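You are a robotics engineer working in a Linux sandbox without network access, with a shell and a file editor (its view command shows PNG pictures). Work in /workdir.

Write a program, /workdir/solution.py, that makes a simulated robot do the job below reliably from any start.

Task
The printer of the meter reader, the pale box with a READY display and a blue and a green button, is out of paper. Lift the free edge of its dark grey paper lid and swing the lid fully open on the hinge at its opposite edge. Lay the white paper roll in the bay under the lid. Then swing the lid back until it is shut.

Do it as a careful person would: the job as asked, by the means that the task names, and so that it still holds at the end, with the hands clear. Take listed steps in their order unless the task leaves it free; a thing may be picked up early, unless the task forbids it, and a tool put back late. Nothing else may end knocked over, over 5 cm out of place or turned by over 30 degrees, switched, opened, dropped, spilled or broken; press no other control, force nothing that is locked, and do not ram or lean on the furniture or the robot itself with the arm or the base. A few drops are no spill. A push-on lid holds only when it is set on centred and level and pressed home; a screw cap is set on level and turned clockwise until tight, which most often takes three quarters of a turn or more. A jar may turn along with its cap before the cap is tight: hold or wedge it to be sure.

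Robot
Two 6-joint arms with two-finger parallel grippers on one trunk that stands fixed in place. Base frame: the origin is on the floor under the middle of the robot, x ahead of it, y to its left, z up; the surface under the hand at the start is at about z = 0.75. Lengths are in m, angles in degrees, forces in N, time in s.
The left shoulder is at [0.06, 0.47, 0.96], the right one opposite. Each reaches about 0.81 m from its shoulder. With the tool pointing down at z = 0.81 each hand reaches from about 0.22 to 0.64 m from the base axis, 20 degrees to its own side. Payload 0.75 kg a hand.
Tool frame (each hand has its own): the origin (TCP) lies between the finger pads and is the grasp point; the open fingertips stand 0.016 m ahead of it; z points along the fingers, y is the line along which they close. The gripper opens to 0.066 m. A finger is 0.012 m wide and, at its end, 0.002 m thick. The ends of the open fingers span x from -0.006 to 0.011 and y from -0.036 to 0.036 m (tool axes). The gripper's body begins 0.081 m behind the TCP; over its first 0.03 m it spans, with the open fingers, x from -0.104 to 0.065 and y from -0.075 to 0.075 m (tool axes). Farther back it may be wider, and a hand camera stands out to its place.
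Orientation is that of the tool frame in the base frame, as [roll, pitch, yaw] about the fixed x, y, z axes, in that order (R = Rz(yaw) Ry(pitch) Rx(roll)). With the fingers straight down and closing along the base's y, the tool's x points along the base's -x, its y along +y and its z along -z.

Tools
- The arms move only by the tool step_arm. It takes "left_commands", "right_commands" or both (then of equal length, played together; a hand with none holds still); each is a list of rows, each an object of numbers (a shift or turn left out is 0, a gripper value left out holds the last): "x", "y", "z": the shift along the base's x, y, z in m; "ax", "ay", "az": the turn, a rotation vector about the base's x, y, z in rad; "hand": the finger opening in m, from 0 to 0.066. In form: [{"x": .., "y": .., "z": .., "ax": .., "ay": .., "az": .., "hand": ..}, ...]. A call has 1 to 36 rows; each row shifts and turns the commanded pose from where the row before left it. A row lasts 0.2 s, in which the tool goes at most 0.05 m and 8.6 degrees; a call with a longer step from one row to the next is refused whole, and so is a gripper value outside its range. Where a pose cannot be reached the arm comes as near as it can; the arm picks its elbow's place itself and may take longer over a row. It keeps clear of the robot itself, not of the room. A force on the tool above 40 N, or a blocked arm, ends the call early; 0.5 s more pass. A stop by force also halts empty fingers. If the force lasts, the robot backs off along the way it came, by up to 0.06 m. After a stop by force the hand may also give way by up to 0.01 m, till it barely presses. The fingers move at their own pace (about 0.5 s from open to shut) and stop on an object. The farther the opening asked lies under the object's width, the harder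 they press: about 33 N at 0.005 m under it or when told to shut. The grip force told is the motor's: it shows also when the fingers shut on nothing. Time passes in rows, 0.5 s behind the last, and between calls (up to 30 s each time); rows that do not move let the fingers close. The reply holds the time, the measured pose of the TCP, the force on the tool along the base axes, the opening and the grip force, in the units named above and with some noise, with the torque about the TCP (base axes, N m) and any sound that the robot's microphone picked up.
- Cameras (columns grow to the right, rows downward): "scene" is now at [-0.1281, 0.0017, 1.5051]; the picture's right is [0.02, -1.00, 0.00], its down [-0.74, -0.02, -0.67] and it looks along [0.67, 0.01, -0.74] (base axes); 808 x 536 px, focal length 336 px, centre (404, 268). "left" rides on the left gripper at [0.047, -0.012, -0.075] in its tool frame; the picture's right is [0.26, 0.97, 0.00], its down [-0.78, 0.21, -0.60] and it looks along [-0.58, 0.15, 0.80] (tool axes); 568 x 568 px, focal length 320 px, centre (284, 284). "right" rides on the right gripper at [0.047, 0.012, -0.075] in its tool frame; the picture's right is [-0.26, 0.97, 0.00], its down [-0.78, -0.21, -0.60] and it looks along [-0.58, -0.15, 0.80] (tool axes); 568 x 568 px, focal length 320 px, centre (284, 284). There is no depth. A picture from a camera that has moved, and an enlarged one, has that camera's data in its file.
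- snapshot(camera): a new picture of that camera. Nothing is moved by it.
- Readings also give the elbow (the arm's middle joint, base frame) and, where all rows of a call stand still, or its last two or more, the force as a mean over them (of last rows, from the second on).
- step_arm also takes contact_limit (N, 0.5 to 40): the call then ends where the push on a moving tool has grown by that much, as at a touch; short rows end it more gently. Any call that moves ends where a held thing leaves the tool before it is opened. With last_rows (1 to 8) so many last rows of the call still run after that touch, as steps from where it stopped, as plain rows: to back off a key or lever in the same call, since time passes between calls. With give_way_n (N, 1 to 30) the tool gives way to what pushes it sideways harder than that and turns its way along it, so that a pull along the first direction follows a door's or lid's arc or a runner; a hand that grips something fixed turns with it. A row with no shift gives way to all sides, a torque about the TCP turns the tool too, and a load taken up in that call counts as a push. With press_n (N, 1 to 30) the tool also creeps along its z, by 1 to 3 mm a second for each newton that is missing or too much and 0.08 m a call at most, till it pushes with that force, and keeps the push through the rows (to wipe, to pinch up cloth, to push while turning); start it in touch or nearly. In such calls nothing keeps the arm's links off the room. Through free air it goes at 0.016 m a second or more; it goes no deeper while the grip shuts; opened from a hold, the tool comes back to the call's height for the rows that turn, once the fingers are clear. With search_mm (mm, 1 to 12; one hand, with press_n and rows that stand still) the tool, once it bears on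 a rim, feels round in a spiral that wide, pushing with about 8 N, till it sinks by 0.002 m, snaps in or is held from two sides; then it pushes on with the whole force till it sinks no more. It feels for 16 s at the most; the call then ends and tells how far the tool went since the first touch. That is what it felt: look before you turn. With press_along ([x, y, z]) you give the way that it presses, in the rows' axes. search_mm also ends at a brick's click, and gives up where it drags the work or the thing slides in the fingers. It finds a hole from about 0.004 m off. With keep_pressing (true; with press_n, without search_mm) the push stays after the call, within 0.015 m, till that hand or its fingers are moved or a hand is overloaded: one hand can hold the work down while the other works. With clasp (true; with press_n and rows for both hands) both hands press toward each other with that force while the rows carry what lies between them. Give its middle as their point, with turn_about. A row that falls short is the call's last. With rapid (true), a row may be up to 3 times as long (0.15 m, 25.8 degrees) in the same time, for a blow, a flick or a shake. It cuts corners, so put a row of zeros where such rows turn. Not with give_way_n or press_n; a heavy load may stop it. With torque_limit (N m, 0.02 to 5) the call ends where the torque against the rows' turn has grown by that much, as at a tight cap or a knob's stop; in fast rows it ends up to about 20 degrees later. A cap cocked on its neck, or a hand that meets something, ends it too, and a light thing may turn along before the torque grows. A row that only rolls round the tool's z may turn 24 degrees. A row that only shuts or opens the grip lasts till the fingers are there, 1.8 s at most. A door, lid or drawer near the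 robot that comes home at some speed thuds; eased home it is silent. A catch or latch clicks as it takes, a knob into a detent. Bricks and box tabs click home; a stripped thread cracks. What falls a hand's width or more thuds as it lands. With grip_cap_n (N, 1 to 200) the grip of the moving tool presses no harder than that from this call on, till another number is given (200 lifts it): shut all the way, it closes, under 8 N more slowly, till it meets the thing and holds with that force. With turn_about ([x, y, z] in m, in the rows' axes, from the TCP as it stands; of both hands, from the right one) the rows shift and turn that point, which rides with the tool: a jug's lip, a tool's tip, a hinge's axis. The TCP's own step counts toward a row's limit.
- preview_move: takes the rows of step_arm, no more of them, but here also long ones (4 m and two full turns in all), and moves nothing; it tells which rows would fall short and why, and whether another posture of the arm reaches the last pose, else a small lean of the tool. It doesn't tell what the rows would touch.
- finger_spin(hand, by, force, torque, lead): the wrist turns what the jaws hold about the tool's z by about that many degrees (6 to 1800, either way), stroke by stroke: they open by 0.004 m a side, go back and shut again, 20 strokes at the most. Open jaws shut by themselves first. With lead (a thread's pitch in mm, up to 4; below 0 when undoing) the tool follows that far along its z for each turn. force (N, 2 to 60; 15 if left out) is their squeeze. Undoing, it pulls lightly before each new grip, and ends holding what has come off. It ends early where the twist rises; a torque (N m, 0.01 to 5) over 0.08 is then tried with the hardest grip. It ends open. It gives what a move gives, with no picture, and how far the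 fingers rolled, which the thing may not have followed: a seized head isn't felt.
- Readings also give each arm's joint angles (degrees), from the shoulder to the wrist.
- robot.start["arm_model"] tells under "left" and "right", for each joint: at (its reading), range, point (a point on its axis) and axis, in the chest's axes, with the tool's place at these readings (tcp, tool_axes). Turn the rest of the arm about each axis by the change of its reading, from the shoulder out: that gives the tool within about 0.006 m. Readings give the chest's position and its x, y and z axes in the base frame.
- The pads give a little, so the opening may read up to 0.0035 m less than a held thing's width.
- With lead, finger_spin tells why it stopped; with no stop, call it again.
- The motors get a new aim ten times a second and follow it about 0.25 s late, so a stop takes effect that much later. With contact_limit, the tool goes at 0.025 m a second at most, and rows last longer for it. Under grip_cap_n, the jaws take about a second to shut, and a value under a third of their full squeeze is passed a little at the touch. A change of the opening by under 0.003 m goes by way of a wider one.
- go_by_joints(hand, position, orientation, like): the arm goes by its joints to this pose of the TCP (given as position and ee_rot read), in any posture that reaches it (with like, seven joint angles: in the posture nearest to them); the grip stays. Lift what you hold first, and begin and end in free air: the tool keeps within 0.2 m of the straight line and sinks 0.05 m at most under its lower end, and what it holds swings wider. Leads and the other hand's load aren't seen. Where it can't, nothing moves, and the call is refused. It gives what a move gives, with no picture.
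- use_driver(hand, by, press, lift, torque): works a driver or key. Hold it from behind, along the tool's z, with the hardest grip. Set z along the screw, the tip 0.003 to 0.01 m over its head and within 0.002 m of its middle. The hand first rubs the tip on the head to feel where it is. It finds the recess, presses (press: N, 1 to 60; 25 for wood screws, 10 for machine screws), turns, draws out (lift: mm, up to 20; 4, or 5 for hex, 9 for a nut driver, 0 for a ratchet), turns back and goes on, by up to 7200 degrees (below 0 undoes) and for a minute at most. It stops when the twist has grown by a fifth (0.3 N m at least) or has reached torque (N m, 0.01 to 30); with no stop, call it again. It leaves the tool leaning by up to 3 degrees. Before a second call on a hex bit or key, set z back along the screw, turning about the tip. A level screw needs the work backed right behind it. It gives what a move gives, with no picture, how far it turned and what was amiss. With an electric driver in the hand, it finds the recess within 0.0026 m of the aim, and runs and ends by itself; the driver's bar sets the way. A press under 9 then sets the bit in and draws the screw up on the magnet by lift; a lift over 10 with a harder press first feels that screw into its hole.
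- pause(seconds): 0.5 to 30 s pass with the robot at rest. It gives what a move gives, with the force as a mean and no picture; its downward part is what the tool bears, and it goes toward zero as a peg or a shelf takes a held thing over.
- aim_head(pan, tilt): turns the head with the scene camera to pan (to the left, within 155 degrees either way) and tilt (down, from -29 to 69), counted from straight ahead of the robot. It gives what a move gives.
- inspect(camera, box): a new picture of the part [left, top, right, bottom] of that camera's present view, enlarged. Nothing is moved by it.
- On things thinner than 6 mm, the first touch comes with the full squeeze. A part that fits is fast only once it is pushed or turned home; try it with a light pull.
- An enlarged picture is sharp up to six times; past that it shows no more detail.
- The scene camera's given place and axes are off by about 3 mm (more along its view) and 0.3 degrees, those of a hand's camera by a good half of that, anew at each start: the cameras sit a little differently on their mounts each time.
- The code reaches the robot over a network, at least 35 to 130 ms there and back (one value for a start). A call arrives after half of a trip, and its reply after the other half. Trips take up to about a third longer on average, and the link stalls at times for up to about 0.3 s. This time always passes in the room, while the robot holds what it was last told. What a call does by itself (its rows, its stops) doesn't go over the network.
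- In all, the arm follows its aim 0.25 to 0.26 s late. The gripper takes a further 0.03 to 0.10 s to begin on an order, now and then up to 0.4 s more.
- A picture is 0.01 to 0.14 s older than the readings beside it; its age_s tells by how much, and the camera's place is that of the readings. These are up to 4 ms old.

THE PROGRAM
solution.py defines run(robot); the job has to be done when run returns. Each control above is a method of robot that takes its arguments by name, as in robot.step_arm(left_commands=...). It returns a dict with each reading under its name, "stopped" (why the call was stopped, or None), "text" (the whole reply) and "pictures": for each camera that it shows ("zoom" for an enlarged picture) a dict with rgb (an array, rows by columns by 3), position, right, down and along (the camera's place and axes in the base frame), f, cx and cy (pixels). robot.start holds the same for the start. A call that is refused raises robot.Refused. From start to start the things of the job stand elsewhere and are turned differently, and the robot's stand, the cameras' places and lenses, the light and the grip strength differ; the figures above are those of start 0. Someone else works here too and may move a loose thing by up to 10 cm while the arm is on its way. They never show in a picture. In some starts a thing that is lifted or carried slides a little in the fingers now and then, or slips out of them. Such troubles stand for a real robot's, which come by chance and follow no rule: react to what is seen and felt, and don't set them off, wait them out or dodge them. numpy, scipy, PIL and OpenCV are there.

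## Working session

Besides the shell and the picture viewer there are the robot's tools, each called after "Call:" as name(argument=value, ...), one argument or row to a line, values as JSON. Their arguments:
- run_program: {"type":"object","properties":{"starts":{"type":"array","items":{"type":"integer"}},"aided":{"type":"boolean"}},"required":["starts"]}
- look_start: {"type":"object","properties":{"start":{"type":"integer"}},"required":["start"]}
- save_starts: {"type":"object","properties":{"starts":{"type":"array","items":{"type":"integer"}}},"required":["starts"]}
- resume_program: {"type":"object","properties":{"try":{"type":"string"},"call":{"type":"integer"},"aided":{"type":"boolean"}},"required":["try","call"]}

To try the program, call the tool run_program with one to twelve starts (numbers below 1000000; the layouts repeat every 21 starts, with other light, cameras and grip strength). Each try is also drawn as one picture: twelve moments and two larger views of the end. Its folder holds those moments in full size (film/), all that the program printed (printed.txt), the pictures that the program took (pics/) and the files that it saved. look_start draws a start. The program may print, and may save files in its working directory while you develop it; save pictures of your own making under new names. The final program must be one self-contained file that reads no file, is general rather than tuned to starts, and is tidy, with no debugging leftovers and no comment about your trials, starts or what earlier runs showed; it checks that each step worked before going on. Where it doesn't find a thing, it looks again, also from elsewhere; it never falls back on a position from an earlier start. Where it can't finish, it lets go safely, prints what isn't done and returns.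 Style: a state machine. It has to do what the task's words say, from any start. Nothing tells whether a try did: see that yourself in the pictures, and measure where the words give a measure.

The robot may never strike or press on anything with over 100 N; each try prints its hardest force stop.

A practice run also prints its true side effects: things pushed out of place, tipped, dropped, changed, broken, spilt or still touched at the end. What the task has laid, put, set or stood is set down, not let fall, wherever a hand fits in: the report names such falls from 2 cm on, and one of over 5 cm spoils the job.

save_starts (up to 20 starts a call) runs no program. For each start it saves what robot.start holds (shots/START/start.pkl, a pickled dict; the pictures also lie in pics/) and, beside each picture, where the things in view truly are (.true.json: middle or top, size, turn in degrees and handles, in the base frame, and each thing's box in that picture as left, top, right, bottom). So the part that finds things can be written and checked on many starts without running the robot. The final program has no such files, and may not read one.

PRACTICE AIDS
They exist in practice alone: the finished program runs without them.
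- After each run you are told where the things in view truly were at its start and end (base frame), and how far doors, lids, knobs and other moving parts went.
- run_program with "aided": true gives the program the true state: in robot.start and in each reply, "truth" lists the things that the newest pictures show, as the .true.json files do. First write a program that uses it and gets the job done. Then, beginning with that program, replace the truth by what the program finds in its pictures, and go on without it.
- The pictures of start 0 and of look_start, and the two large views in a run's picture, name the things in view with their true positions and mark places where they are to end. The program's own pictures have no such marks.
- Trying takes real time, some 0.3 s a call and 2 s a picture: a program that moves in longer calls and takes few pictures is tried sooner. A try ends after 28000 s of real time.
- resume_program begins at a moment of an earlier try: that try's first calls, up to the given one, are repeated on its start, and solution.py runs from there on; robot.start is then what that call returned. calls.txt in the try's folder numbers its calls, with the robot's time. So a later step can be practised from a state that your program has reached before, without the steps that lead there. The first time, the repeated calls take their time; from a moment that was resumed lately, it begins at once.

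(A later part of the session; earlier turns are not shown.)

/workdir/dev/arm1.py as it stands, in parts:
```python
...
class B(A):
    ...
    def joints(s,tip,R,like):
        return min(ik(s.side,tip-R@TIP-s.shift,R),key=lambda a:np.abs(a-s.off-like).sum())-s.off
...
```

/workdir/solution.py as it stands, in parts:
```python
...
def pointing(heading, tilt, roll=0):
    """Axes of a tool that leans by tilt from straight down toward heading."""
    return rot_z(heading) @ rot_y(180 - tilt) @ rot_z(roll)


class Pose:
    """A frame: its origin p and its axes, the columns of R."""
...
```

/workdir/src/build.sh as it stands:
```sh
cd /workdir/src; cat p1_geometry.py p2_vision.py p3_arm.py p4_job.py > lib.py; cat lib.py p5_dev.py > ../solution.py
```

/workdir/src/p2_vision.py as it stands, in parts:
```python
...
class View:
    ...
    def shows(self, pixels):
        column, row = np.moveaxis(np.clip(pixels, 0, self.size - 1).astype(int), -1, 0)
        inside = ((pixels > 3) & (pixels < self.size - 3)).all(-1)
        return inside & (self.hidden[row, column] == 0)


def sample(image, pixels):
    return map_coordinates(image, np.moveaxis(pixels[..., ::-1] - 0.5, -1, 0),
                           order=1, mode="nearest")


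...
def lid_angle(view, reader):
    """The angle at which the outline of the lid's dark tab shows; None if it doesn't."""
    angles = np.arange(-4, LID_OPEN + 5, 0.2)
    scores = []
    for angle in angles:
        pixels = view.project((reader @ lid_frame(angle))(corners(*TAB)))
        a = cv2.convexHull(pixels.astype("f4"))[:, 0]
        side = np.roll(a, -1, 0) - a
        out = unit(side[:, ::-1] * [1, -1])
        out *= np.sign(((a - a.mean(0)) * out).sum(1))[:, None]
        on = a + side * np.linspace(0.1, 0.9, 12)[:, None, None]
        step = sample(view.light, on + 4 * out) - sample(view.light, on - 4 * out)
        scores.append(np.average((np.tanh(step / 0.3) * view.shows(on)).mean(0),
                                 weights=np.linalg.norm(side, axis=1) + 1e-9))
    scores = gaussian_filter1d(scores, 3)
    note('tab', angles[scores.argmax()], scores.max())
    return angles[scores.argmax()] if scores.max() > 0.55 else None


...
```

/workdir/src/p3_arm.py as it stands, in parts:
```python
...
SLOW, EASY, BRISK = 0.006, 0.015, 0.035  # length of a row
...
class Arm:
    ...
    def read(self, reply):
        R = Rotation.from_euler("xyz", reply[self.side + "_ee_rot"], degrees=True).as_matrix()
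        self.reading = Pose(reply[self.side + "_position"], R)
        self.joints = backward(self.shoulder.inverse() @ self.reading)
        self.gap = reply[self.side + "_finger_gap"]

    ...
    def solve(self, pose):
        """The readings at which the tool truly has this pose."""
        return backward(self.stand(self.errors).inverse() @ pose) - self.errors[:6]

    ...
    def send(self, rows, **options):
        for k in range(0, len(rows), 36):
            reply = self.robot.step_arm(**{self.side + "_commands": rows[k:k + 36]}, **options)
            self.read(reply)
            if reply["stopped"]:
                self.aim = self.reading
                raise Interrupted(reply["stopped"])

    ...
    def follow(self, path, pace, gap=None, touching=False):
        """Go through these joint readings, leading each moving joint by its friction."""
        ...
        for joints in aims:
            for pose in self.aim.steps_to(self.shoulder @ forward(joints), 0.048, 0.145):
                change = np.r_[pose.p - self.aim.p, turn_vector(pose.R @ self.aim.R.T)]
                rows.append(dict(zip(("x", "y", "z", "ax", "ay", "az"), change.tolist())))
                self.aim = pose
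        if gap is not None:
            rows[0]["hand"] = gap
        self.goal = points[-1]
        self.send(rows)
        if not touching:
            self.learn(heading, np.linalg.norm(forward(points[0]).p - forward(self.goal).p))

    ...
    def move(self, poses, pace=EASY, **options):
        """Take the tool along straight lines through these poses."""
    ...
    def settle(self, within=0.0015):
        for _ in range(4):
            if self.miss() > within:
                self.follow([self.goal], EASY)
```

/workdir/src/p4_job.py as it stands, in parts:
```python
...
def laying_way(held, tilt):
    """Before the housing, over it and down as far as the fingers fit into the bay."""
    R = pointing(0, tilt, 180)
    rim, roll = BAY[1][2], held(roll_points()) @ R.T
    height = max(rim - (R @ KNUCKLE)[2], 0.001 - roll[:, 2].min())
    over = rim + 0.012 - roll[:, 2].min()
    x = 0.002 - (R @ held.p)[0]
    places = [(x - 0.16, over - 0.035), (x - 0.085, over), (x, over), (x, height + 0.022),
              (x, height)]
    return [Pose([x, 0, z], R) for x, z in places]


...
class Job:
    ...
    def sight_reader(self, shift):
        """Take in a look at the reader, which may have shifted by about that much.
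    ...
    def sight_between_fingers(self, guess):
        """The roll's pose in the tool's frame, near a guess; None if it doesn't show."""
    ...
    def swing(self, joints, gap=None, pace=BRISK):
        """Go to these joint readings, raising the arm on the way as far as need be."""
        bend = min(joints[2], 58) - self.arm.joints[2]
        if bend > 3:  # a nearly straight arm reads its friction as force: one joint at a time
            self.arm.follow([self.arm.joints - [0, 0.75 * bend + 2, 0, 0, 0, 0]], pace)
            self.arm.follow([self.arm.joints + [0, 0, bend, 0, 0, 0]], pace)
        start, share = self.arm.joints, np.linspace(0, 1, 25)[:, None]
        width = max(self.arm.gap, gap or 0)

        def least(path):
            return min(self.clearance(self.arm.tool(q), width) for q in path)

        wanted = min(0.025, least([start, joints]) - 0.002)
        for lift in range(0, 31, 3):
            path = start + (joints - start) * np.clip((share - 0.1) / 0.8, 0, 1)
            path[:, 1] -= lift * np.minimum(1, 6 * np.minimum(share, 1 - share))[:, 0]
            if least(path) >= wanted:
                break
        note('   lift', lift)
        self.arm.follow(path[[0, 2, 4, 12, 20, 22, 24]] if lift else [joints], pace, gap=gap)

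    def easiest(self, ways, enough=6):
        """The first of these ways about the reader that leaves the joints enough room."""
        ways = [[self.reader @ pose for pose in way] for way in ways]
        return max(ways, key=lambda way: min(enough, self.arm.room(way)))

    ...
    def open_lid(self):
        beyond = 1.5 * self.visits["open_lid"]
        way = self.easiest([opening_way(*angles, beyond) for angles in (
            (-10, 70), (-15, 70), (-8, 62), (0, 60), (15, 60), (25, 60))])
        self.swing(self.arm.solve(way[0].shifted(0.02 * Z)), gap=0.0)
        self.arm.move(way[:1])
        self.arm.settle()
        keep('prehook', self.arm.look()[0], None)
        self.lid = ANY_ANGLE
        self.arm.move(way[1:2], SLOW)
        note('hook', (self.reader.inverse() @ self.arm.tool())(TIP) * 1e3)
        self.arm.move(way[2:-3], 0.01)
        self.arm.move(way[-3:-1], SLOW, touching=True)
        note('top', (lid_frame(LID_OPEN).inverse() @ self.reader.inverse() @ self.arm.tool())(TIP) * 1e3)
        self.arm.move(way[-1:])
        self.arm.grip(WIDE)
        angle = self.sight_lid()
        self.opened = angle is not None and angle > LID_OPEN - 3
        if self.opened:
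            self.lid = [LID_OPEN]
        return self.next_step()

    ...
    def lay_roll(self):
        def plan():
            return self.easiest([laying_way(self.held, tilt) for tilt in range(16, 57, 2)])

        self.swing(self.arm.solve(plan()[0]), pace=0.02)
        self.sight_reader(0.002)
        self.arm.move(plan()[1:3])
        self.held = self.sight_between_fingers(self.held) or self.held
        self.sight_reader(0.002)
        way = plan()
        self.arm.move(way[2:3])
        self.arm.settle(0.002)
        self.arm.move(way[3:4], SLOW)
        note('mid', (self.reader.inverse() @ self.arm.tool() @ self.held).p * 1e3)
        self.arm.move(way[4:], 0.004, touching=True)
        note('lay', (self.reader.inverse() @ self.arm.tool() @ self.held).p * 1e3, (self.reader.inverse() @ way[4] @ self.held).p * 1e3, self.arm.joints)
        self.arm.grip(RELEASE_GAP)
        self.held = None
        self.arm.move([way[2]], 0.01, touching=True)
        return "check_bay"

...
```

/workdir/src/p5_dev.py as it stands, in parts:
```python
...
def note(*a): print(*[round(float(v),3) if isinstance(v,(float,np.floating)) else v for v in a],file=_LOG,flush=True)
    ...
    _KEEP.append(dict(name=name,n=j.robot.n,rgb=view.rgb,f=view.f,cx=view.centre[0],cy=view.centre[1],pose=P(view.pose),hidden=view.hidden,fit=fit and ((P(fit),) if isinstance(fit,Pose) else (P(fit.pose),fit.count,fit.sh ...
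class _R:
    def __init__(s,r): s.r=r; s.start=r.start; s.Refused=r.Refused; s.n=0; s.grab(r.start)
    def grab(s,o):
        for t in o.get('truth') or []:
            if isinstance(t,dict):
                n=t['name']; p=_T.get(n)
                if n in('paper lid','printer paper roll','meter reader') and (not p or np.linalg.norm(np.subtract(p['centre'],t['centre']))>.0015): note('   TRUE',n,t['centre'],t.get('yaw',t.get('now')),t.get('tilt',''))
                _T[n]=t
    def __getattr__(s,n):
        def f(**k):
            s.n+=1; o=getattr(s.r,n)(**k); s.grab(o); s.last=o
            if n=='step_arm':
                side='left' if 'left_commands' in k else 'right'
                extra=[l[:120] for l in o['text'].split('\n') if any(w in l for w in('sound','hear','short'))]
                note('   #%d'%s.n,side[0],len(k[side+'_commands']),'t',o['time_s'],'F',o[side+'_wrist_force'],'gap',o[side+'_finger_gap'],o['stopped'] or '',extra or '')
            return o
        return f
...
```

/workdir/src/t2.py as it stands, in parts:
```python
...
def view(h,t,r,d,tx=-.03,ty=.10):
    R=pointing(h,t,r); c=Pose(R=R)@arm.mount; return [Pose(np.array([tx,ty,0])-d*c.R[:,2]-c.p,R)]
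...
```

View /workdir/pics/a.png

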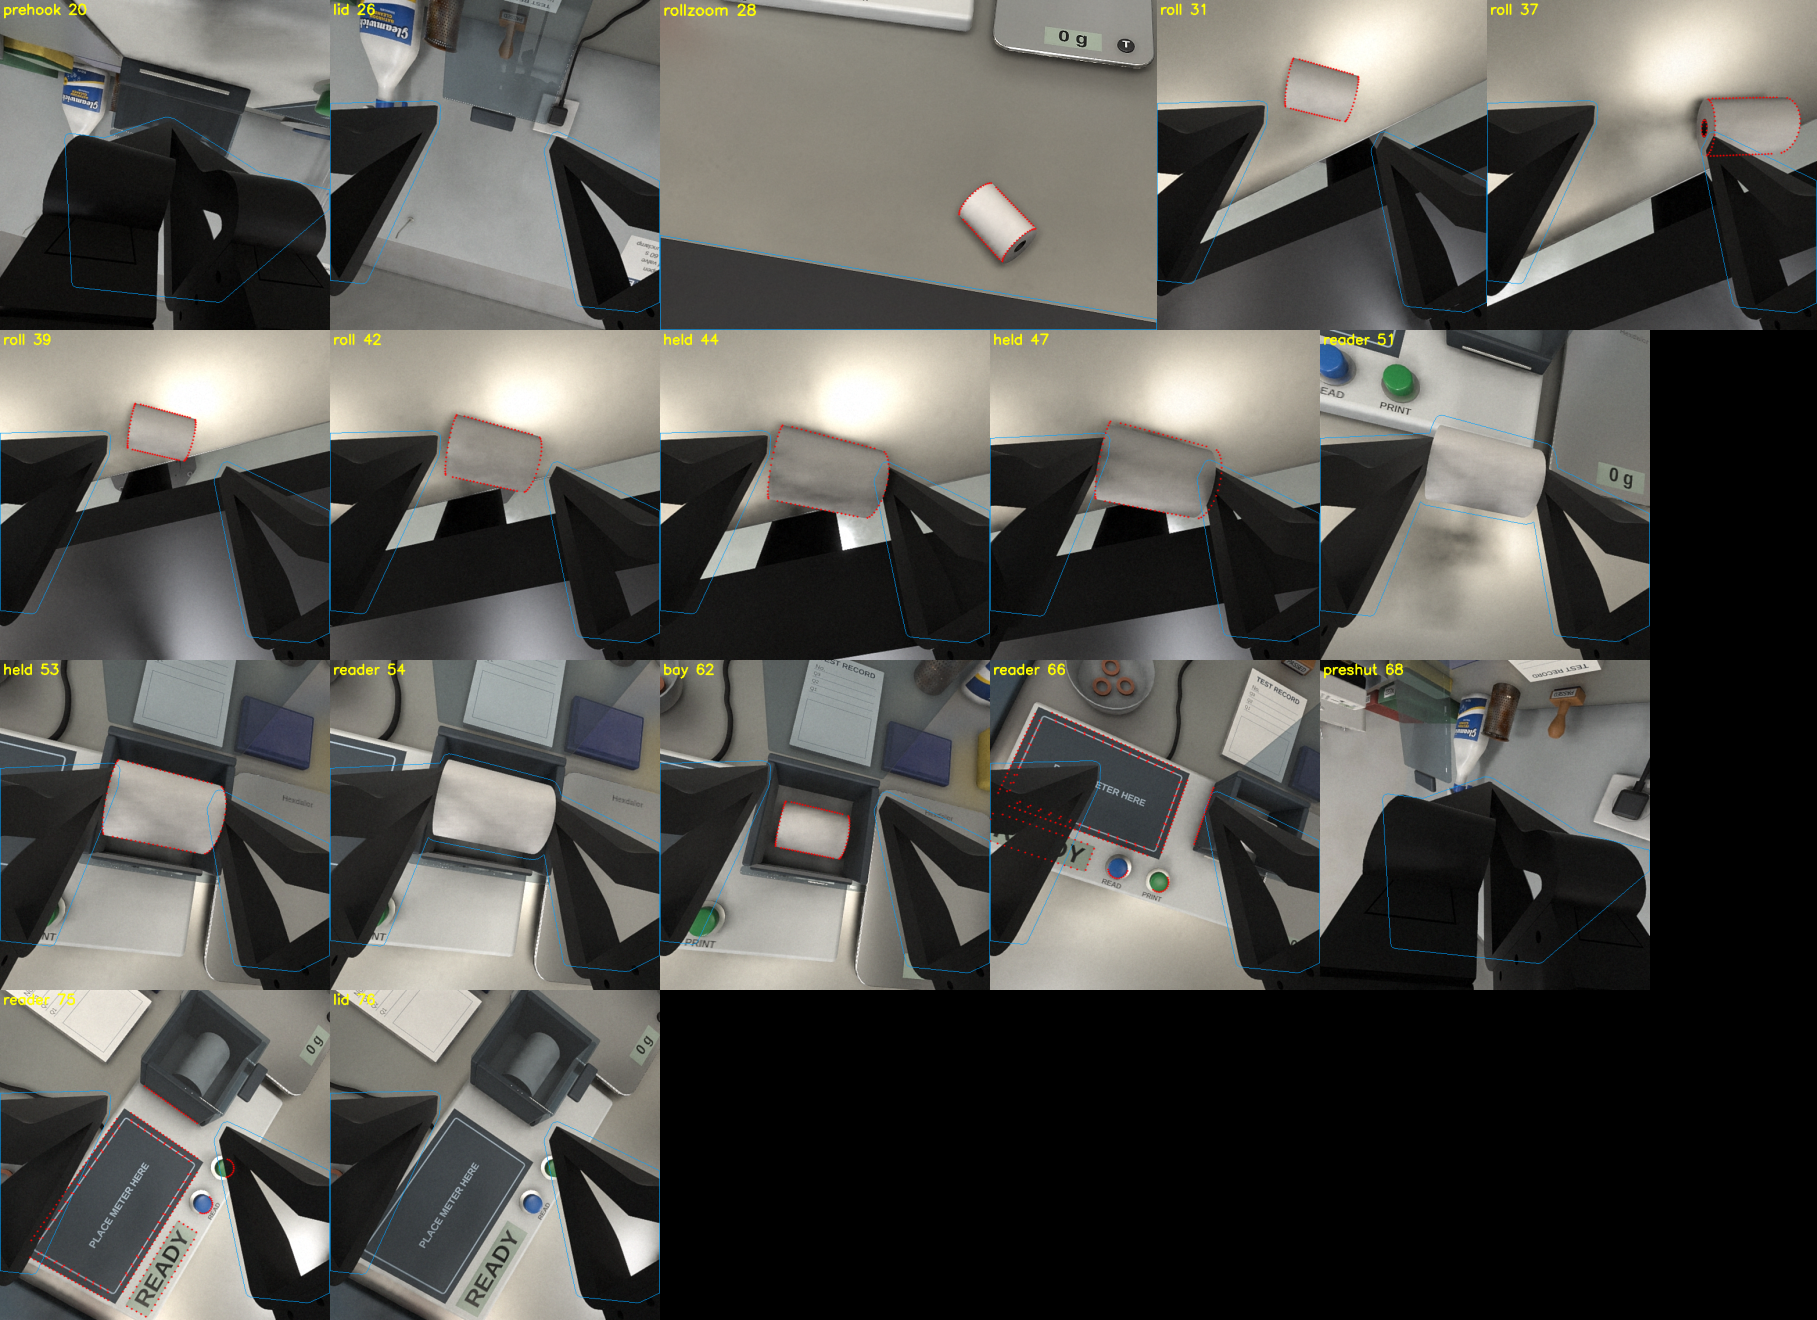

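```bash
cd /workdir; sed -n '/#38 /,$p' runs/013_start0/log.txt | cut -c1-150 | grep -v "^cand\|lift"
```

```text
   #38 l 4 t 77.1 F [-6.3, 28.5, -1.7] gap 0.066  
      miss [ 3.2  -3.37 -3.53] a [-76, 50, 47, 8, 76, 140] mid [0.2, -2.0, 1.5, -0.4, -2.5, -0.0] half [0.2, 0.7, 0.1, 0.2, 0.0, 0.2]
roll [-0.32 -0.64 -0.91] 0.097
STATE pick_roll
   #40 l 5 t 79.2 F [2.2, -5.2, 6.2] gap 0.066  
      miss [ 0.96 -1.43 10.76] a [-75, 53, 50, 8, 69, 139] mid [0.2, -1.4, 1.6, -0.4, -2.8, -0.1] half [0.2, 1.0, 0.2, 0.2, 0.1, 0.2]
   #41 l 2 t 80.3 F [1.4, -5.6, 5.1] gap 0.066  
      miss [-0.34  0.07 -0.04] a [-76, 54, 50, 8, 68, 139] mid [0.2, -1.3, 1.5, -0.4, -2.7, -0.0] half [0.2, 1.0, 0.1, 0.2, 0.1, 0.2]
roll [ 0.03 -0.05  0.05] 0.041
   #43 l 6 t 82.8 F [-2.0, 9.3, 4.6] gap 0.066  
      miss [-0.86  2.87 -1.51] a [-75, 57, 50, 8, 66, 139] mid [0.2, -1.1, 1.0, -0.3, -2.6, -0.0] half [0.2, 1.2, 0.5, 0.3, 0.0, 0.2]
between (59, 0.88, array([-7.07,  2.19, 19.17]), array([ 0.  , -1.  , -0.01])) 0.066
   TRUE printer paper roll [0.24, -0.094, 0.771] -117.0 97
   #45 l 1 t 84.0 F [-5.4, 18.7, 4.3] gap 0.057  
   TRUE printer paper roll [0.239, -0.094, 0.79] -117.0 97
   #46 l 4 t 85.4 F [-0.3, 2.4, -9.9] gap 0.057  
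      miss [ -1.26   0.31 -11.11] a [-75, 56, 49, 8, 68, 139] mid [0.2, -1.8, 0.9, -0.3, -2.3, 0.1] half [0.2, 1.6, 0.5, 0.2, 0.3, 0.3]
between (40, 0.71, array([-4.41,  1.34, 15.71]), array([ 0.01, -1.  , -0.03])) 0.057
STATE lay_roll
   TRUE printer paper roll [0.241, -0.112, 0.884] -117.0 102
   #48 l 6 t 87.5 F [4.0, -11.9, -5.7] gap 0.057  
      miss [-2.78  0.4   1.3 ] a [-75, 47, 49, 8, 69, 138] mid [0.2, -1.6, 0.9, -0.3, -2.3, 0.1] half [0.2, 1.6, 0.5, 0.2, 0.3, 0.3]
   TRUE printer paper roll [0.229, -0.07, 0.83] -117.0 96
   #49 l 5 t 89.2 F [4.1, -17.8, -0.5] gap 0.057  
      miss [-1.21  0.99 -1.6 ] a [-76, 47, 58, 8, 69, 138] mid [0.2, -1.6, 0.6, -0.3, -2.3, 0.1] half [0.2, 1.6, 0.4, 0.2, 0.3, 0.3]
   TRUE printer paper roll [0.461, 0.064, 0.831] -90.0 130
   #50 l 15 t 92.9 F [10.1, -18.8, -7.7] gap 0.057  
      miss [-4.   -1.38  4.68] a [-58, 37, 87, 55, 43, 95] mid [0.2, -0.6, 0.5, 0.6, -1.9, -0.8] half [0.2, 1.6, 0.4, 0.2, 0.3, 0.3]
   TRUE printer paper roll [0.62, 0.067, 0.847] -90.0 115
   #52 l 18 t 97.3 F [-24.0, 23.0, 0.9] gap 0.057  
      miss [ -1.94   2.33 -15.49] a [-44, 58, 43, 38, 51, 128] mid [0.1, -1.7, 0.3, 0.7, -2.1, -1.0] half [0.2, 1.6, 0.4, 0.2, 0.3, 0.3]
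between (52, 1.0, array([-9.02,  0.63, 15.86]), array([ 0., -1., -0.])) 0.057
   TRUE printer paper roll [0.624, 0.062, 0.869] -90.0 118
   #55 l 3 t 98.9 F [20.2, -21.2, -6.2] gap 0.057  
      miss [-0.96 -2.13  4.31] a [-45, 56, 44, 41, 50, 126] mid [0.2, -1.6, 0.4, 0.9, -2.1, -1.0] half [0.2, 1.4, 0.5, 0.3, 0.3, 0.3]
   TRUE printer paper roll [0.624, 0.063, 0.865] -90.0 118
   #56 l 2 t 99.9 F [-15.6, 15.5, 2.0] gap 0.057  
      miss [-1.06 -1.43  0.11] a [-45, 57, 44, 41, 50, 125] mid [0.3, -1.6, 0.4, 0.7, -2.2, -0.9] half [0.3, 1.4, 0.5, 0.2, 0.3, 0.2]
   TRUE printer paper roll [0.626, 0.065, 0.843] -90.0 118
   #57 l 6 t 101.9 F [4.5, -4.6, 5.5] gap 0.057  
      miss [ 0.75 -0.02  2.28] a [-45, 59, 45, 43, 48, 123] mid [0.3, -1.6, 0.7, 0.7, -2.4, -0.9] half [0.3, 1.4, 0.7, 0.2, 0.5, 0.2]
mid [ 2.8  -0.61 62.35]
   TRUE printer paper roll [0.625, 0.064, 0.818] -91.0 118
   #58 l 8 t 104.1 F [5.6, -6.7, 5.5] gap 0.057  
      miss [-0.76 -0.54 -0.4 ] a [-45, 60, 47, 45, 45, 121] mid [0.3, -1.6, 0.7, 0.7, -2.4, -0.9] half [0.3, 1.4, 0.7, 0.2, 0.5, 0.2]
lay [ 1.32 -1.22 37.69] [ 2.   -0.63 38.07] [-44.68  60.01  46.58  44.58  44.77 120.8 ]
   TRUE printer paper roll [0.623, 0.064, 0.801] -91.0 122
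   #59 l 1 t 105.5 F [-9.6, 9.7, 6.6] gap 0.059  
   #60 l 6 t 107.3 F [-1.4, 2.1, -9.2] gap 0.061  
      miss [2.14 1.47 0.11] a [-44, 57, 43, 41, 50, 126] mid [0.3, -1.6, 0.7, 0.7, -2.4, -0.9] half [0.3, 1.4, 0.7, 0.2, 0.5, 0.2]
STATE check_bay
   #61 l 1 t 108.4 F [-1.1, 0.1, -8.6] gap 0.066  
in bay [ 0.16 -1.16 20.92]
STATE shut_lid
   #63 l 6 t 110.5 F [4.8, -5.8, -4.9] gap 0.066  
      miss [ 1.09 -0.38  2.44] a [-44, 45, 41, 40, 51, 128] mid [0.3, -2.4, 0.7, 0.7, -2.4, -0.9] half [0.3, 1.4, 0.7, 0.2, 0.5, 0.2]
   #64 l 5 t 112.2 F [17.4, -17.4, -0.9] gap 0.066  
      miss [ 1.49 -0.3   1.74] a [-44, 45, 55, 40, 52, 128] mid [0.3, -2.4, 1.5, 0.7, -2.4, -0.9] half [0.3, 1.4, 0.8, 0.2, 0.5, 0.2]
   #65 l 4 t 113.6 F [18.2, -15.2, -2.7] gap 0.066  
      miss [-1.3   1.3   5.03] a [-38, 34, 77, 41, 45, 118] mid [0.2, -1.6, 0.8, 0.8, -2.1, -1.1] half [0.3, 1.2, 0.7, 0.2, 0.4, 0.3]
sight 208 1.0 0.979 [ 2.29 -1.32 -0.12]
   #67 l 33 t 121.2 F [-18.9, 5.7, 4.0] gap 0.0  
      miss [ 0.93 11.65 -4.99] a [-16, 46, 70, -92, 33, 116] mid [-0.4, -1.0, -0.2, 0.1, -1.5, -0.4] half [0.1, 1.3, 0.9, 0.4, 0.3, 0.1]
   #69 l 11 t 124.2 F [-24.5, 9.0, 4.8] gap 0.0  
      miss [-1.73 -0.06 -1.72] a [-18, 55, 55, -85, 33, 107] mid [-0.4, -0.8, -0.4, -0.4, -1.4, 0.0] half [0.1, 1.4, 0.9, 0.1, 0.4, 0.0]
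   TRUE paper lid [0.626, 0.064, 0.853] 20.7 
   #70 l 36 t 132.1 F [-13.2, 9.0, 4.3] gap 0.0  
   TRUE paper lid [0.624, 0.064, 0.846] 13.0 
   #71 l 6 t 133.9 F [-16.4, 10.7, 4.3] gap 0.0  
      miss [ 0.44 -3.52  3.68] a [-33, 41, 77, -36, 16, 52] mid [-0.4, -0.8, -0.2, 0.5, -1.3, -0.8] half [0.1, 1.4, 0.9, 0.1, 0.4, 0.0]
   TRUE paper lid [0.623, 0.064, 0.835] -0.0 
   #72 l 12 t 136.9 F [-16.1, 11.6, 6.9] gap 0.0  ['heard: thud']
      miss [ 1.01 -2.4   6.81] a [-34, 43, 75, -27, 17, 43] mid [-0.4, -0.8, -0.2, 0.5, -1.3, -0.8] half [0.1, 1.4, 0.9, 0.1, 0.4, 0.0]
down [-27.15  12.1   63.13]
   #73 l 6 t 138.8 F [17.8, -11.3, -6.1] gap 0.0  
      miss [-3.78 -1.88 -2.75] a [-34, 33, 83, -23, 20, 39] mid [-0.3, -0.8, -0.6, 1.1, -1.3, -1.5] half [0.1, 1.4, 0.8, 0.4, 0.4, 0.3]
   #74 l 35 t 146.4 F [-15.3, 4.6, 2.0] gap 0.066  
      miss [ 2.65 -0.66  1.07] a [-20, 42, 64, -35, 50, -106] mid [0.2, -0.6, -0.6, 0.4, -0.3, -0.7] half [0.2, 1.5, 0.8, 0.4, 0.6, 0.1]
sight 236 0.996 0.624 [-0.18 -0.01 -0.38]
tab -1.6 0.616
STATE finish
   #77 l 20 t 151.7 F [11.6, -0.5, 6.9] gap 0.066  
      miss [ 0.19  3.   10.71] a [1, -22, 104, -1, 97, 0] mid [-1.1, -0.1, 0.9, 0.8, -1.2, -0.8] half [0.2, 1.5, 0.8, 0.4, 0.6, 0.1]
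```

```bash
cd /workdir/src; python3 - <<'E'
s=open('p4_job.py').read()
old=s[s.index("        bend = min(joints[2], 58)"):s.index("        start, share = self.arm.joints")]
s=s.replace(old,'''        # A nearly straight arm reads its friction as force, so it bends one joint at a time.
        for _ in range(int(np.ceil((min(joints[2], 50) - self.arm.joints[2] - 2) / 6))):
            self.arm.follow([self.arm.joints - [0, 5, 0, 0, 0, 0]], pace)
            self.arm.follow([self.arm.joints + [0, 0, 6, 0, 0, 0]], pace)
''')
s=s.replace('''    over = rim + 0.012 - roll[:, 2].min()
    x = 0.002 - (R @ held.p)[0]
    places = [(x - 0.16, over - 0.035), (x - 0.085, over), (x, over), (x, height + 0.022),
              (x, height)]
    return [Pose([x, 0, z], R) for x, z in places]
''','''    over = rim + 0.016 - roll[:, 2].min()
    x = 0.002 - (R @ held.p)[0]
    places = [(x - 0.085, over), (x, over), (x, height + 0.022), (x, height)]
    return [Pose([x, 0, z], R) for x, z in places]


def waiting_pose(held, tilt, x, z):
    """The roll low before the reader, with the reader in view above the fingers."""
    R = pointing(0, tilt, 180)
    return Pose(np.array([x, 0.03, z]) - R @ held.p, R)
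''')
s=s.replace('''        self.swing(self.arm.solve(plan()[0]), pace=0.02)
        self.sight_reader(0.002)
        self.arm.move(plan()[1:3])
        self.held = self.sight_between_fingers(self.held) or self.held
        self.sight_reader(0.002)
        way = plan()
        self.arm.move(way[2:3])
        self.arm.settle(0.002)
        self.arm.move(way[3:4], SLOW)
''','''        waiting, = self.easiest([[waiting_pose(self.held, *place)] for place in (
            (60, -0.155, 0.045), (45, -0.12, 0.07), (35, -0.09, 0.09))])
        self.swing(self.arm.solve(waiting), pace=0.02)
        self.sight_reader(0.002)
        way = plan()
        self.arm.move(way[:1])
        self.arm.move(way[1:2])
        self.held = self.sight_between_fingers(self.held) or self.held
        way = [None] + plan()
        self.arm.move(way[2:3])
        self.arm.settle(0.002)
        self.arm.move(way[3:4], SLOW)
''')
s=s.replace('''        self.arm.move(way[-3:-1], SLOW, touching=True)
        note('down',''','''        self.arm.move(way[-3:-1], 0.002, touching=True)
        note('down',''')
open('p4_job.py','w').write(s)
s=open('p2_vision.py').read()
s=s.replace("on + 4 * out) - sample(view.light, on - 4 * out)","on + 2 * out) - sample(view.light, on - 2 * out)").replace("np.tanh(step / 0.3) * view.shows(on)","np.tanh(step / 0.2) * view.shows(on)").replace("gaussian_filter1d(scores, 3)","gaussian_filter1d(scores, 2)")
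open('p2_vision.py','w').write(s)
s=open('p3_arm.py').read()
s=s.replace('''        self.send(rows)
        if not touching:''','''        self.send(rows)
        record(self, aims[-1], heading, points[0], touching)
        if not touching:''')
open('p3_arm.py','w').write(s)
s=open('p5_dev.py').read()
s=s.replace("class _R:","_REC=[]\ndef record(a,aim,heading,start,touching): _REC.append((a.side,aim,a.joints,heading,start,a.goal,touching,_J[0].held is not None))\nclass _R:")
s+="    _pk.dump(_REC,open('rec.pkl','wb'))\n"
open('p5_dev.py','w').write(s)
E
sh build.sh; python3 -c "import ast;ast.parse(open('../solution.py').read())"
```

```text
(no output)
```

Call:
run_program(
  starts=[1,2,8,13,17,19],
  aided=true,
)

```text
start 1: the program ran to its end; ended at 148 s after 75 calls; force stops 0; side effects: none; picture: runs/014_start1/film.png
truly, at the start (base frame, m): paper lid middle [0.62, 0.065, 0.835], turned to -0.0 degrees (shut 0.0, open 105.0); printer paper roll middle [0.371, 0.147, 0.771], turned -178.0 degrees; bench scale tare button middle [0.504, -0.15, 0.769], slid to -0.0 (shut 0.0, open 0.002); print button middle [0.529, 0.14, 0.788], slid to -0.0 (shut 0.0, open 0.004); read button middle [0.529, 0.19, 0.788], slid to -0.0 (shut 0.0, open 0.004); ultrasonic water meter middle [0.538, -0.307, 0.803], turned -90.0 degrees
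truly, at the end (base frame, m): paper lid middle [0.621, 0.064, 0.835], turned to -0.0 degrees (shut 0.0, open 105.0); printer paper roll middle [0.627, 0.062, 0.801], turned 90.0 degrees; paper roll bay top [0.624, 0.064, 0.78], turned -90.0 degrees; tester clamp lever middle [0.55, 0.439, 0.846], turned to 0.0 degrees (shut 0.0, open 90.0); tester clamp ram middle [0.55, 0.536, 0.807], slid to 0.0 (shut 0.0, open 0.017); spare meter lid middle [0.603, -0.495, 0.865], turned to -0.0 degrees (shut 0.0, open 265.0); ultrasonic water meter middle [0.538, -0.307, 0.803], turned -90.0 degrees; dial water meter middle [0.599, -0.495, 0.808], turned -90.0 degrees; hand pump lever middle [0.715, 0.523, 0.982], turned to -0.0 degrees (shut 0.0, open 35.0); large check weight middle [0.53, -0.65, 0.788], turned -90.0 degrees
truly, parts that move: paper lid turns from 0 (shut) to 105 (open) degrees: -0 at the start, -0 to 105 on the way, -0 at the end; bench scale tare button slides from 0 (shut) to 2 (open) mm: -0 at the start, -0 to -0 on the way, -0 at the end; print button slides from 0 (shut) to 4 (open) mm: -0 at the start, -0 to -0 on the way, -0 at the end; read button slides from 0 (shut) to 4 (open) mm: -0 at the start, -0 to -0 on the way, -0 at the end; tester clamp lever turns from 0 (shut) to 90 (open) degrees: 0 at the start, 0 to 0 on the way, 0 at the end; tester clamp ram slides from 0 (shut) to 17 (open) mm: 0 at the start, 0 to 0 on the way, 0 at the end; hand pump lever turns from 0 (shut) to 35 (open) degrees: -0 at the start, -0 to -0 on the way, -0 at the end; spare meter lid turns from 0 (shut) to 265 (open) degrees: -0 at the start, -0 to -0 on the way, -0 at the end
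None {'park': 1, 'find_reader': 1, 'calibrate': 1, 'open_lid': 1, 'find_roll': 1, 'approach_roll': 2, 'pick_roll': 2, 'lay_roll': 1, 'check_bay': 1, 'shut_lid': 1, 'finish': 1}

start 2: the program ran to its end; ended at 147 s after 70 calls; force stops 0; side effects: none; picture: runs/014_start2/film.png
truly, at the start (base frame, m): paper lid middle [0.62, 0.065, 0.835], turned to -0.0 degrees (shut 0.0, open 105.0); printer paper roll middle [0.23, -0.046, 0.771], turned 77.0 degrees; bench scale tare button middle [0.504, -0.15, 0.769], slid to -0.0 (shut 0.0, open 0.002); ultrasonic water meter middle [0.538, -0.307, 0.803], turned -90.0 degrees; bench scale middle [0.59, -0.095, 0.759], turned -90.0 degrees; read button middle [0.529, 0.19, 0.788], slid to -0.0 (shut 0.0, open 0.004); print button middle [0.529, 0.14, 0.788], slid to -0.0 (shut 0.0, open 0.004); ultrasonic water meter middle [0.66, -0.307, 0.803], turned -90.0 degrees; meter reader middle [0.588, 0.18, 0.791], turned -90.0 degrees; tester clamp lever middle [0.55, 0.439, 0.846], turned to 0.0 degrees (shut 0.0, open 90.0)
truly, at the end (base frame, m): paper lid middle [0.62, 0.065, 0.835], turned to -0.0 degrees (shut 0.0, open 105.0); printer paper roll middle [0.62, 0.065, 0.801], turned -90.0 degrees; paper roll bay top [0.623, 0.065, 0.78], turned -90.0 degrees; tester clamp lever middle [0.55, 0.439, 0.846], turned to 0.0 degrees (shut 0.0, open 90.0); spare meter lid middle [0.603, -0.495, 0.865], turned to -0.0 degrees (shut 0.0, open 265.0); tester clamp ram middle [0.55, 0.536, 0.807], slid to 0.0 (shut 0.0, open 0.017); ultrasonic water meter middle [0.538, -0.307, 0.803], turned -90.0 degrees; dial water meter middle [0.599, -0.495, 0.808], turned -90.0 degrees; large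 check weight middle [0.53, -0.65, 0.788], turned -90.0 degrees; hand pump lever middle [0.715, 0.523, 0.982], turned to -0.0 degrees (shut 0.0, open 35.0)
truly, parts that move: paper lid turns from 0 (shut) to 105 (open) degrees: -0 at the start, -0 to 105 on the way, -0 at the end; bench scale tare button slides from 0 (shut) to 2 (open) mm: -0 at the start, -0 to -0 on the way, -0 at the end; read button slides from 0 (shut) to 4 (open) mm: -0 at the start, -0 to -0 on the way, -0 at the end; print button slides from 0 (shut) to 4 (open) mm: -0 at the start, -0 to -0 on the way, -0 at the end; tester clamp lever turns from 0 (shut) to 90 (open) degrees: 0 at the start, 0 to 0 on the way, 0 at the end; tester clamp ram slides from 0 (shut) to 17 (open) mm: 0 at the start, 0 to 0 on the way, 0 at the end; hand pump lever turns from 0 (shut) to 35 (open) degrees: -0 at the start, -0 to -0 on the way, -0 at the end; spare meter lid turns from 0 (shut) to 265 (open) degrees: -0 at the start, -0 to -0 on the way, -0 at the end
None {'park': 1, 'find_reader': 1, 'calibrate': 1, 'open_lid': 1, 'find_roll': 1, 'approach_roll': 1, 'pick_roll': 1, 'lay_roll': 1, 'check_bay': 1, 'shut_lid': 1, 'finish': 1}

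start 8: the program ran to its end; ended at 145 s after 69 calls; force stops 0; side effects: none; picture: runs/014_start8/film.png
truly, at the start (base frame, m): paper lid middle [0.62, 0.065, 0.835], turned to -0.0 degrees (shut 0.0, open 105.0); printer paper roll middle [0.431, 0.05, 0.771], turned -3.0 degrees; bench scale tare button middle [0.504, -0.15, 0.769], slid to -0.0 (shut 0.0, open 0.002); ultrasonic water meter middle [0.538, -0.307, 0.803], turned -90.0 degrees; read button middle [0.529, 0.19, 0.788], slid to -0.0 (shut 0.0, open 0.004); print button middle [0.529, 0.14, 0.788], slid to -0.0 (shut 0.0, open 0.004); bench scale middle [0.59, -0.095, 0.759], turned -90.0 degrees; meter reader middle [0.588, 0.18, 0.791], turned -90.0 degrees; tester clamp lever middle [0.55, 0.44, 0.846], turned to 0.0 degrees (shut 0.0, open 90.0); ultrasonic water meter middle [0.66, -0.307, 0.803], turned -90.0 degrees
truly, at the end (base frame, m): paper lid middle [0.621, 0.064, 0.835], turned to -0.0 degrees (shut 0.0, open 105.0); printer paper roll middle [0.621, 0.062, 0.801], turned 89.0 degrees; tester clamp lever middle [0.55, 0.44, 0.846], turned to 0.0 degrees (shut 0.0, open 90.0); tester clamp ram middle [0.55, 0.536, 0.807], slid to 0.0 (shut 0.0, open 0.017); spare meter lid middle [0.603, -0.495, 0.865], turned to -0.0 degrees (shut 0.0, open 265.0); ultrasonic water meter middle [0.538, -0.307, 0.803], turned -90.0 degrees; dial water meter middle [0.599, -0.495, 0.808], turned -90.0 degrees; hand pump lever middle [0.715, 0.523, 0.982], turned to -0.0 degrees (shut 0.0, open 35.0); large check weight middle [0.53, -0.65, 0.788], turned -90.0 degrees
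truly, parts that move: paper lid turns from 0 (shut) to 105 (open) degrees: -0 at the start, -0 to 105 on the way, -0 at the end; bench scale tare button slides from 0 (shut) to 2 (open) mm: -0 at the start, -0 to -0 on the way, -0 at the end; read button slides from 0 (shut) to 4 (open) mm: -0 at the start, -0 to -0 on the way, -0 at the end; print button slides from 0 (shut) to 4 (open) mm: -0 at the start, -0 to -0 on the way, -0 at the end; tester clamp lever turns from 0 (shut) to 90 (open) degrees: 0 at the start, 0 to 0 on the way, 0 at the end; tester clamp ram slides from 0 (shut) to 17 (open) mm: 0 at the start, 0 to 0 on the way, 0 at the end; hand pump lever turns from 0 (shut) to 35 (open) degrees: -0 at the start, -0 to -0 on the way, -0 at the end; spare meter lid turns from 0 (shut) to 265 (open) degrees: -0 at the start, -0 to -0 on the way, -0 at the end
None {'park': 1, 'find_reader': 1, 'calibrate': 1, 'open_lid': 1, 'find_roll': 1, 'approach_roll': 1, 'pick_roll': 1, 'lay_roll': 1, 'check_bay': 1, 'shut_lid': 1, 'finish': 1}

start 13: the program ran to its end; ended at 142 s after 72 calls; force stops 1, the hardest at 56 N; side effects: paper roll is still touched; picture: runs/014_start13/film.png
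truly, at the start (base frame, m): paper lid middle [0.392, 0.484, 0.836], turned to -0.0 degrees (shut 0.0, open 105.0); printer paper roll middle [0.219, 0.18, 0.771], turned 130.0 degrees; paper roll bay top [0.394, 0.486, 0.781], turned -45.0 degrees; read button middle [0.24, 0.508, 0.788], slid to -0.0 (shut 0.0, open 0.004); print button middle [0.275, 0.473, 0.788], slid to -0.0 (shut 0.0, open 0.004); meter reader middle [0.288, 0.542, 0.791], turned -45.0 degrees; tester clamp lever middle [0.078, 0.7, 0.846], turned to 0.0 degrees (shut 0.0, open 90.0); worn fibre washer middle [0.315, 0.73, 0.755], turned -45.0 degrees; scrap dish middle [0.332, 0.735, 0.763], turned -45.0 degrees; bench scale middle [0.484, 0.35, 0.759], turned -45.0 degrees; tester clamp ram middle [0.01, 0.768, 0.807], slid to 0.0 (shut 0.0, open 0.017); test record pad middle [0.527, 0.604, 0.754], turned -45.0 degrees; hand pump lever middle [0.136, 0.875, 0.982], turned to -0.0 degrees (shut 0.0, open 35.0); meter reader cord middle [0.473, 0.736, 0.772]; ink pad middle [0.587, 0.495, 0.756], turned -45.0 degrees
truly, at the end (base frame, m): paper lid middle [0.425, 0.516, 0.886], turned to 85.8 degrees (shut 0.0, open 105.0); printer paper roll middle [0.48, 0.589, 0.88], turned 126.0 degrees; paper roll bay top [0.394, 0.486, 0.781], turned -45.0 degrees; test record pad middle [0.527, 0.604, 0.754], turned -45.0 degrees; meter reader cord middle [0.473, 0.736, 0.772]; ink pad middle [0.587, 0.495, 0.756], turned -45.0 degrees; passed stamp middle [0.629, 0.686, 0.786], turned -45.0 degrees; meter reader middle [0.288, 0.542, 0.791], turned -45.0 degrees; worn fibre washer middle [0.345, 0.723, 0.755], turned -45.0 degrees; strainer basket middle [0.69, 0.583, 0.795], turned -45.0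 degrees; meter reader plug middle [0.56, 0.815, 0.9], turned -45.0 degrees; scrap dish middle [0.332, 0.735, 0.763], turned -45.0 degrees; worn fibre washer middle [0.337, 0.753, 0.755], turned -45.0 degrees; worn fibre washer middle [0.315, 0.73, 0.755], turned -45.0 degrees; print button middle [0.275, 0.473, 0.788], slid to -0.0 (shut 0.0, open 0.004); bench scale middle [0.484, 0.35, 0.759], turned -45.0 degrees
truly, parts that move: paper lid turns from 0 (shut) to 105 (open) degrees: -0 at the start, -0 to 105 on the way, 85.8 at the end; read button slides from 0 (shut) to 4 (open) mm: -0 at the start, -0 to -0 on the way, -0 at the end; print button slides from 0 (shut) to 4 (open) mm: -0 at the start, -0 to -0 on the way, -0 at the end; tester clamp lever turns from 0 (shut) to 90 (open) degrees: 0 at the start, 0 to 0 on the way, 0 at the end; tester clamp ram slides from 0 (shut) to 17 (open) mm: 0 at the start, 0 to 0 on the way, 0 at the end; hand pump lever turns from 0 (shut) to 35 (open) degrees: -0 at the start, -0 to -0 on the way, -0 at the end; bench scale tare button slides from 0 (shut) to 2 (open) mm: -0 at the start, -0 to -0 on the way, -0 at the end; tester rubber blanking pad slides from 0 (shut) to 3 (open) mm: 0 at the start, 0 to 0 on the way, 0 at the end
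find_roll {'park': 1, 'find_reader': 1, 'calibrate': 1, 'open_lid': 2, 'recover': 1, 'find_roll': 3, 'approach_roll': 3, 'pick_roll': 1, 'lay_roll': 1, 'check_bay': 1}

start 17: the program ran to its end; ended at 166 s after 85 calls; force stops 0; side effects: none; picture: runs/014_start17/film.png
truly, at the start (base frame, m): paper lid middle [0.62, 0.065, 0.835], turned to -0.0 degrees (shut 0.0, open 105.0); printer paper roll middle [0.241, 0.022, 0.771], turned -178.0 degrees; read button middle [0.529, 0.19, 0.788], slid to -0.0 (shut 0.0, open 0.004); print button middle [0.529, 0.14, 0.788], slid to -0.0 (shut 0.0, open 0.004); bench scale tare button middle [0.504, -0.15, 0.769], slid to -0.0 (shut 0.0, open 0.002); meter reader middle [0.588, 0.18, 0.791], turned -90.0 degrees; tester clamp lever middle [0.55, 0.44, 0.846], turned to 0.0 degrees (shut 0.0, open 90.0)
truly, at the end (base frame, m): paper lid middle [0.623, 0.064, 0.835], turned to -0.0 degrees (shut 0.0, open 105.0); printer paper roll middle [0.626, 0.061, 0.801], turned 87.0 degrees; paper roll bay top [0.625, 0.064, 0.78], turned -89.0 degrees; tester clamp lever middle [0.55, 0.44, 0.846], turned to 0.0 degrees (shut 0.0, open 90.0); tester clamp ram middle [0.55, 0.536, 0.807], slid to 0.0 (shut 0.0, open 0.017); spare meter lid middle [0.603, -0.495, 0.865], turned to -0.0 degrees (shut 0.0, open 265.0); ultrasonic water meter middle [0.538, -0.307, 0.803], turned -90.0 degrees; dial water meter middle [0.599, -0.495, 0.808], turned -90.0 degrees; hand pump lever middle [0.715, 0.523, 0.982], turned to -0.0 degrees (shut 0.0, open 35.0); large check weight middle [0.53, -0.65, 0.788], turned -90.0 degrees
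truly, parts that move: paper lid turns from 0 (shut) to 105 (open) degrees: -0 at the start, -0 to 104 on the way, -0 at the end; read button slides from 0 (shut) to 4 (open) mm: -0 at the start, -0 to -0 on the way, -0 at the end; print button slides from 0 (shut) to 4 (open) mm: -0 at the start, -0 to -0 on the way, -0 at the end; bench scale tare button slides from 0 (shut) to 2 (open) mm: -0 at the start, -0 to -0 on the way, -0 at the end; tester clamp lever turns from 0 (shut) to 90 (open) degrees: 0 at the start, 0 to 0 on the way, 0 at the end; tester clamp ram slides from 0 (shut) to 17 (open) mm: 0 at the start, 0 to 0 on the way, 0 at the end; hand pump lever turns from 0 (shut) to 35 (open) degrees: -0 at the start, -0 to -0 on the way, -0 at the end; spare meter lid turns from 0 (shut) to 265 (open) degrees: -0 at the start, -0 to -0 on the way, -0 at the end
None {'park': 1, 'find_reader': 1, 'calibrate': 1, 'open_lid': 1, 'find_roll': 1, 'approach_roll': 3, 'pick_roll': 3, 'lay_roll': 1, 'check_bay': 1, 'shut_lid': 1, 'finish': 1}

start 19: the program ran to its end; ended at 156 s after 75 calls; force stops 0; side effects: none; picture: runs/014_start19/film.png
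truly, at the start (base frame, m): paper lid middle [0.62, 0.165, 0.835], turned to -0.0 degrees (shut 0.0, open 105.0); printer paper roll middle [0.418, -0.016, 0.771], turned -94.0 degrees; bench scale tare button middle [0.504, -0.05, 0.769], slid to -0.0 (shut 0.0, open 0.002); print button middle [0.529, 0.24, 0.788], slid to -0.0 (shut 0.0, open 0.004); read button middle [0.529, 0.29, 0.788], slid to -0.0 (shut 0.0, open 0.004); ultrasonic water meter middle [0.538, -0.207, 0.803], turned -90.0 degrees; meter reader middle [0.588, 0.28, 0.791], turned -90.0 degrees; bench scale middle [0.59, 0.005, 0.759], turned -90.0 degrees; tester clamp lever middle [0.55, 0.539, 0.846], turned to 0.0 degrees (shut 0.0, open 90.0)
truly, at the end (base frame, m): paper lid middle [0.624, 0.164, 0.835], turned to -0.0 degrees (shut 0.0, open 105.0); printer paper roll middle [0.63, 0.165, 0.801], turned -89.0 degrees; paper roll bay top [0.627, 0.164, 0.78], turned -89.0 degrees; tester clamp lever middle [0.55, 0.539, 0.846], turned to 0.0 degrees (shut 0.0, open 90.0); spare meter lid middle [0.603, -0.395, 0.865], turned to -0.0 degrees (shut 0.0, open 265.0); large check weight middle [0.53, -0.55, 0.788], turned -90.0 degrees; tester clamp ram middle [0.55, 0.636, 0.807], slid to 0.0 (shut 0.0, open 0.017); read button middle [0.531, 0.287, 0.788], slid to -0.0 (shut 0.0, open 0.004); small check weight middle [0.53, -0.625, 0.782], turned -90.0 degrees; dial water meter middle [0.599, -0.395, 0.808], turned -90.0 degrees
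truly, parts that move: paper lid turns from 0 (shut) to 105 (open) degrees: -0 at the start, -0 to 104 on the way, -0 at the end; bench scale tare button slides from 0 (shut) to 2 (open) mm: -0 at the start, -0 to -0 on the way, -0 at the end; print button slides from 0 (shut) to 4 (open) mm: -0 at the start, -0 to -0 on the way, -0 at the end; read button slides from 0 (shut) to 4 (open) mm: -0 at the start, -0 to -0 on the way, -0 at the end; tester clamp lever turns from 0 (shut) to 90 (open) degrees: 0 at the start, 0 to 0 on the way, 0 at the end; tester clamp ram slides from 0 (shut) to 17 (open) mm: 0 at the start, 0 to 0 on the way, 0 at the end; spare meter lid turns from 0 (shut) to 265 (open) degrees: -0 at the start, -0 to -0 on the way, -0 at the end; spray bottle trigger turns from 0 (shut) to 20 (open) degrees: -0 at the start, -0 to -0 on the way, -0 at the end
None {'park': 1, 'find_reader': 1, 'calibrate': 1, 'open_lid': 1, 'find_roll': 1, 'approach_roll': 2, 'pick_roll': 2, 'lay_roll': 1, 'check_bay': 1, 'shut_lid': 1, 'finish': 1}
```

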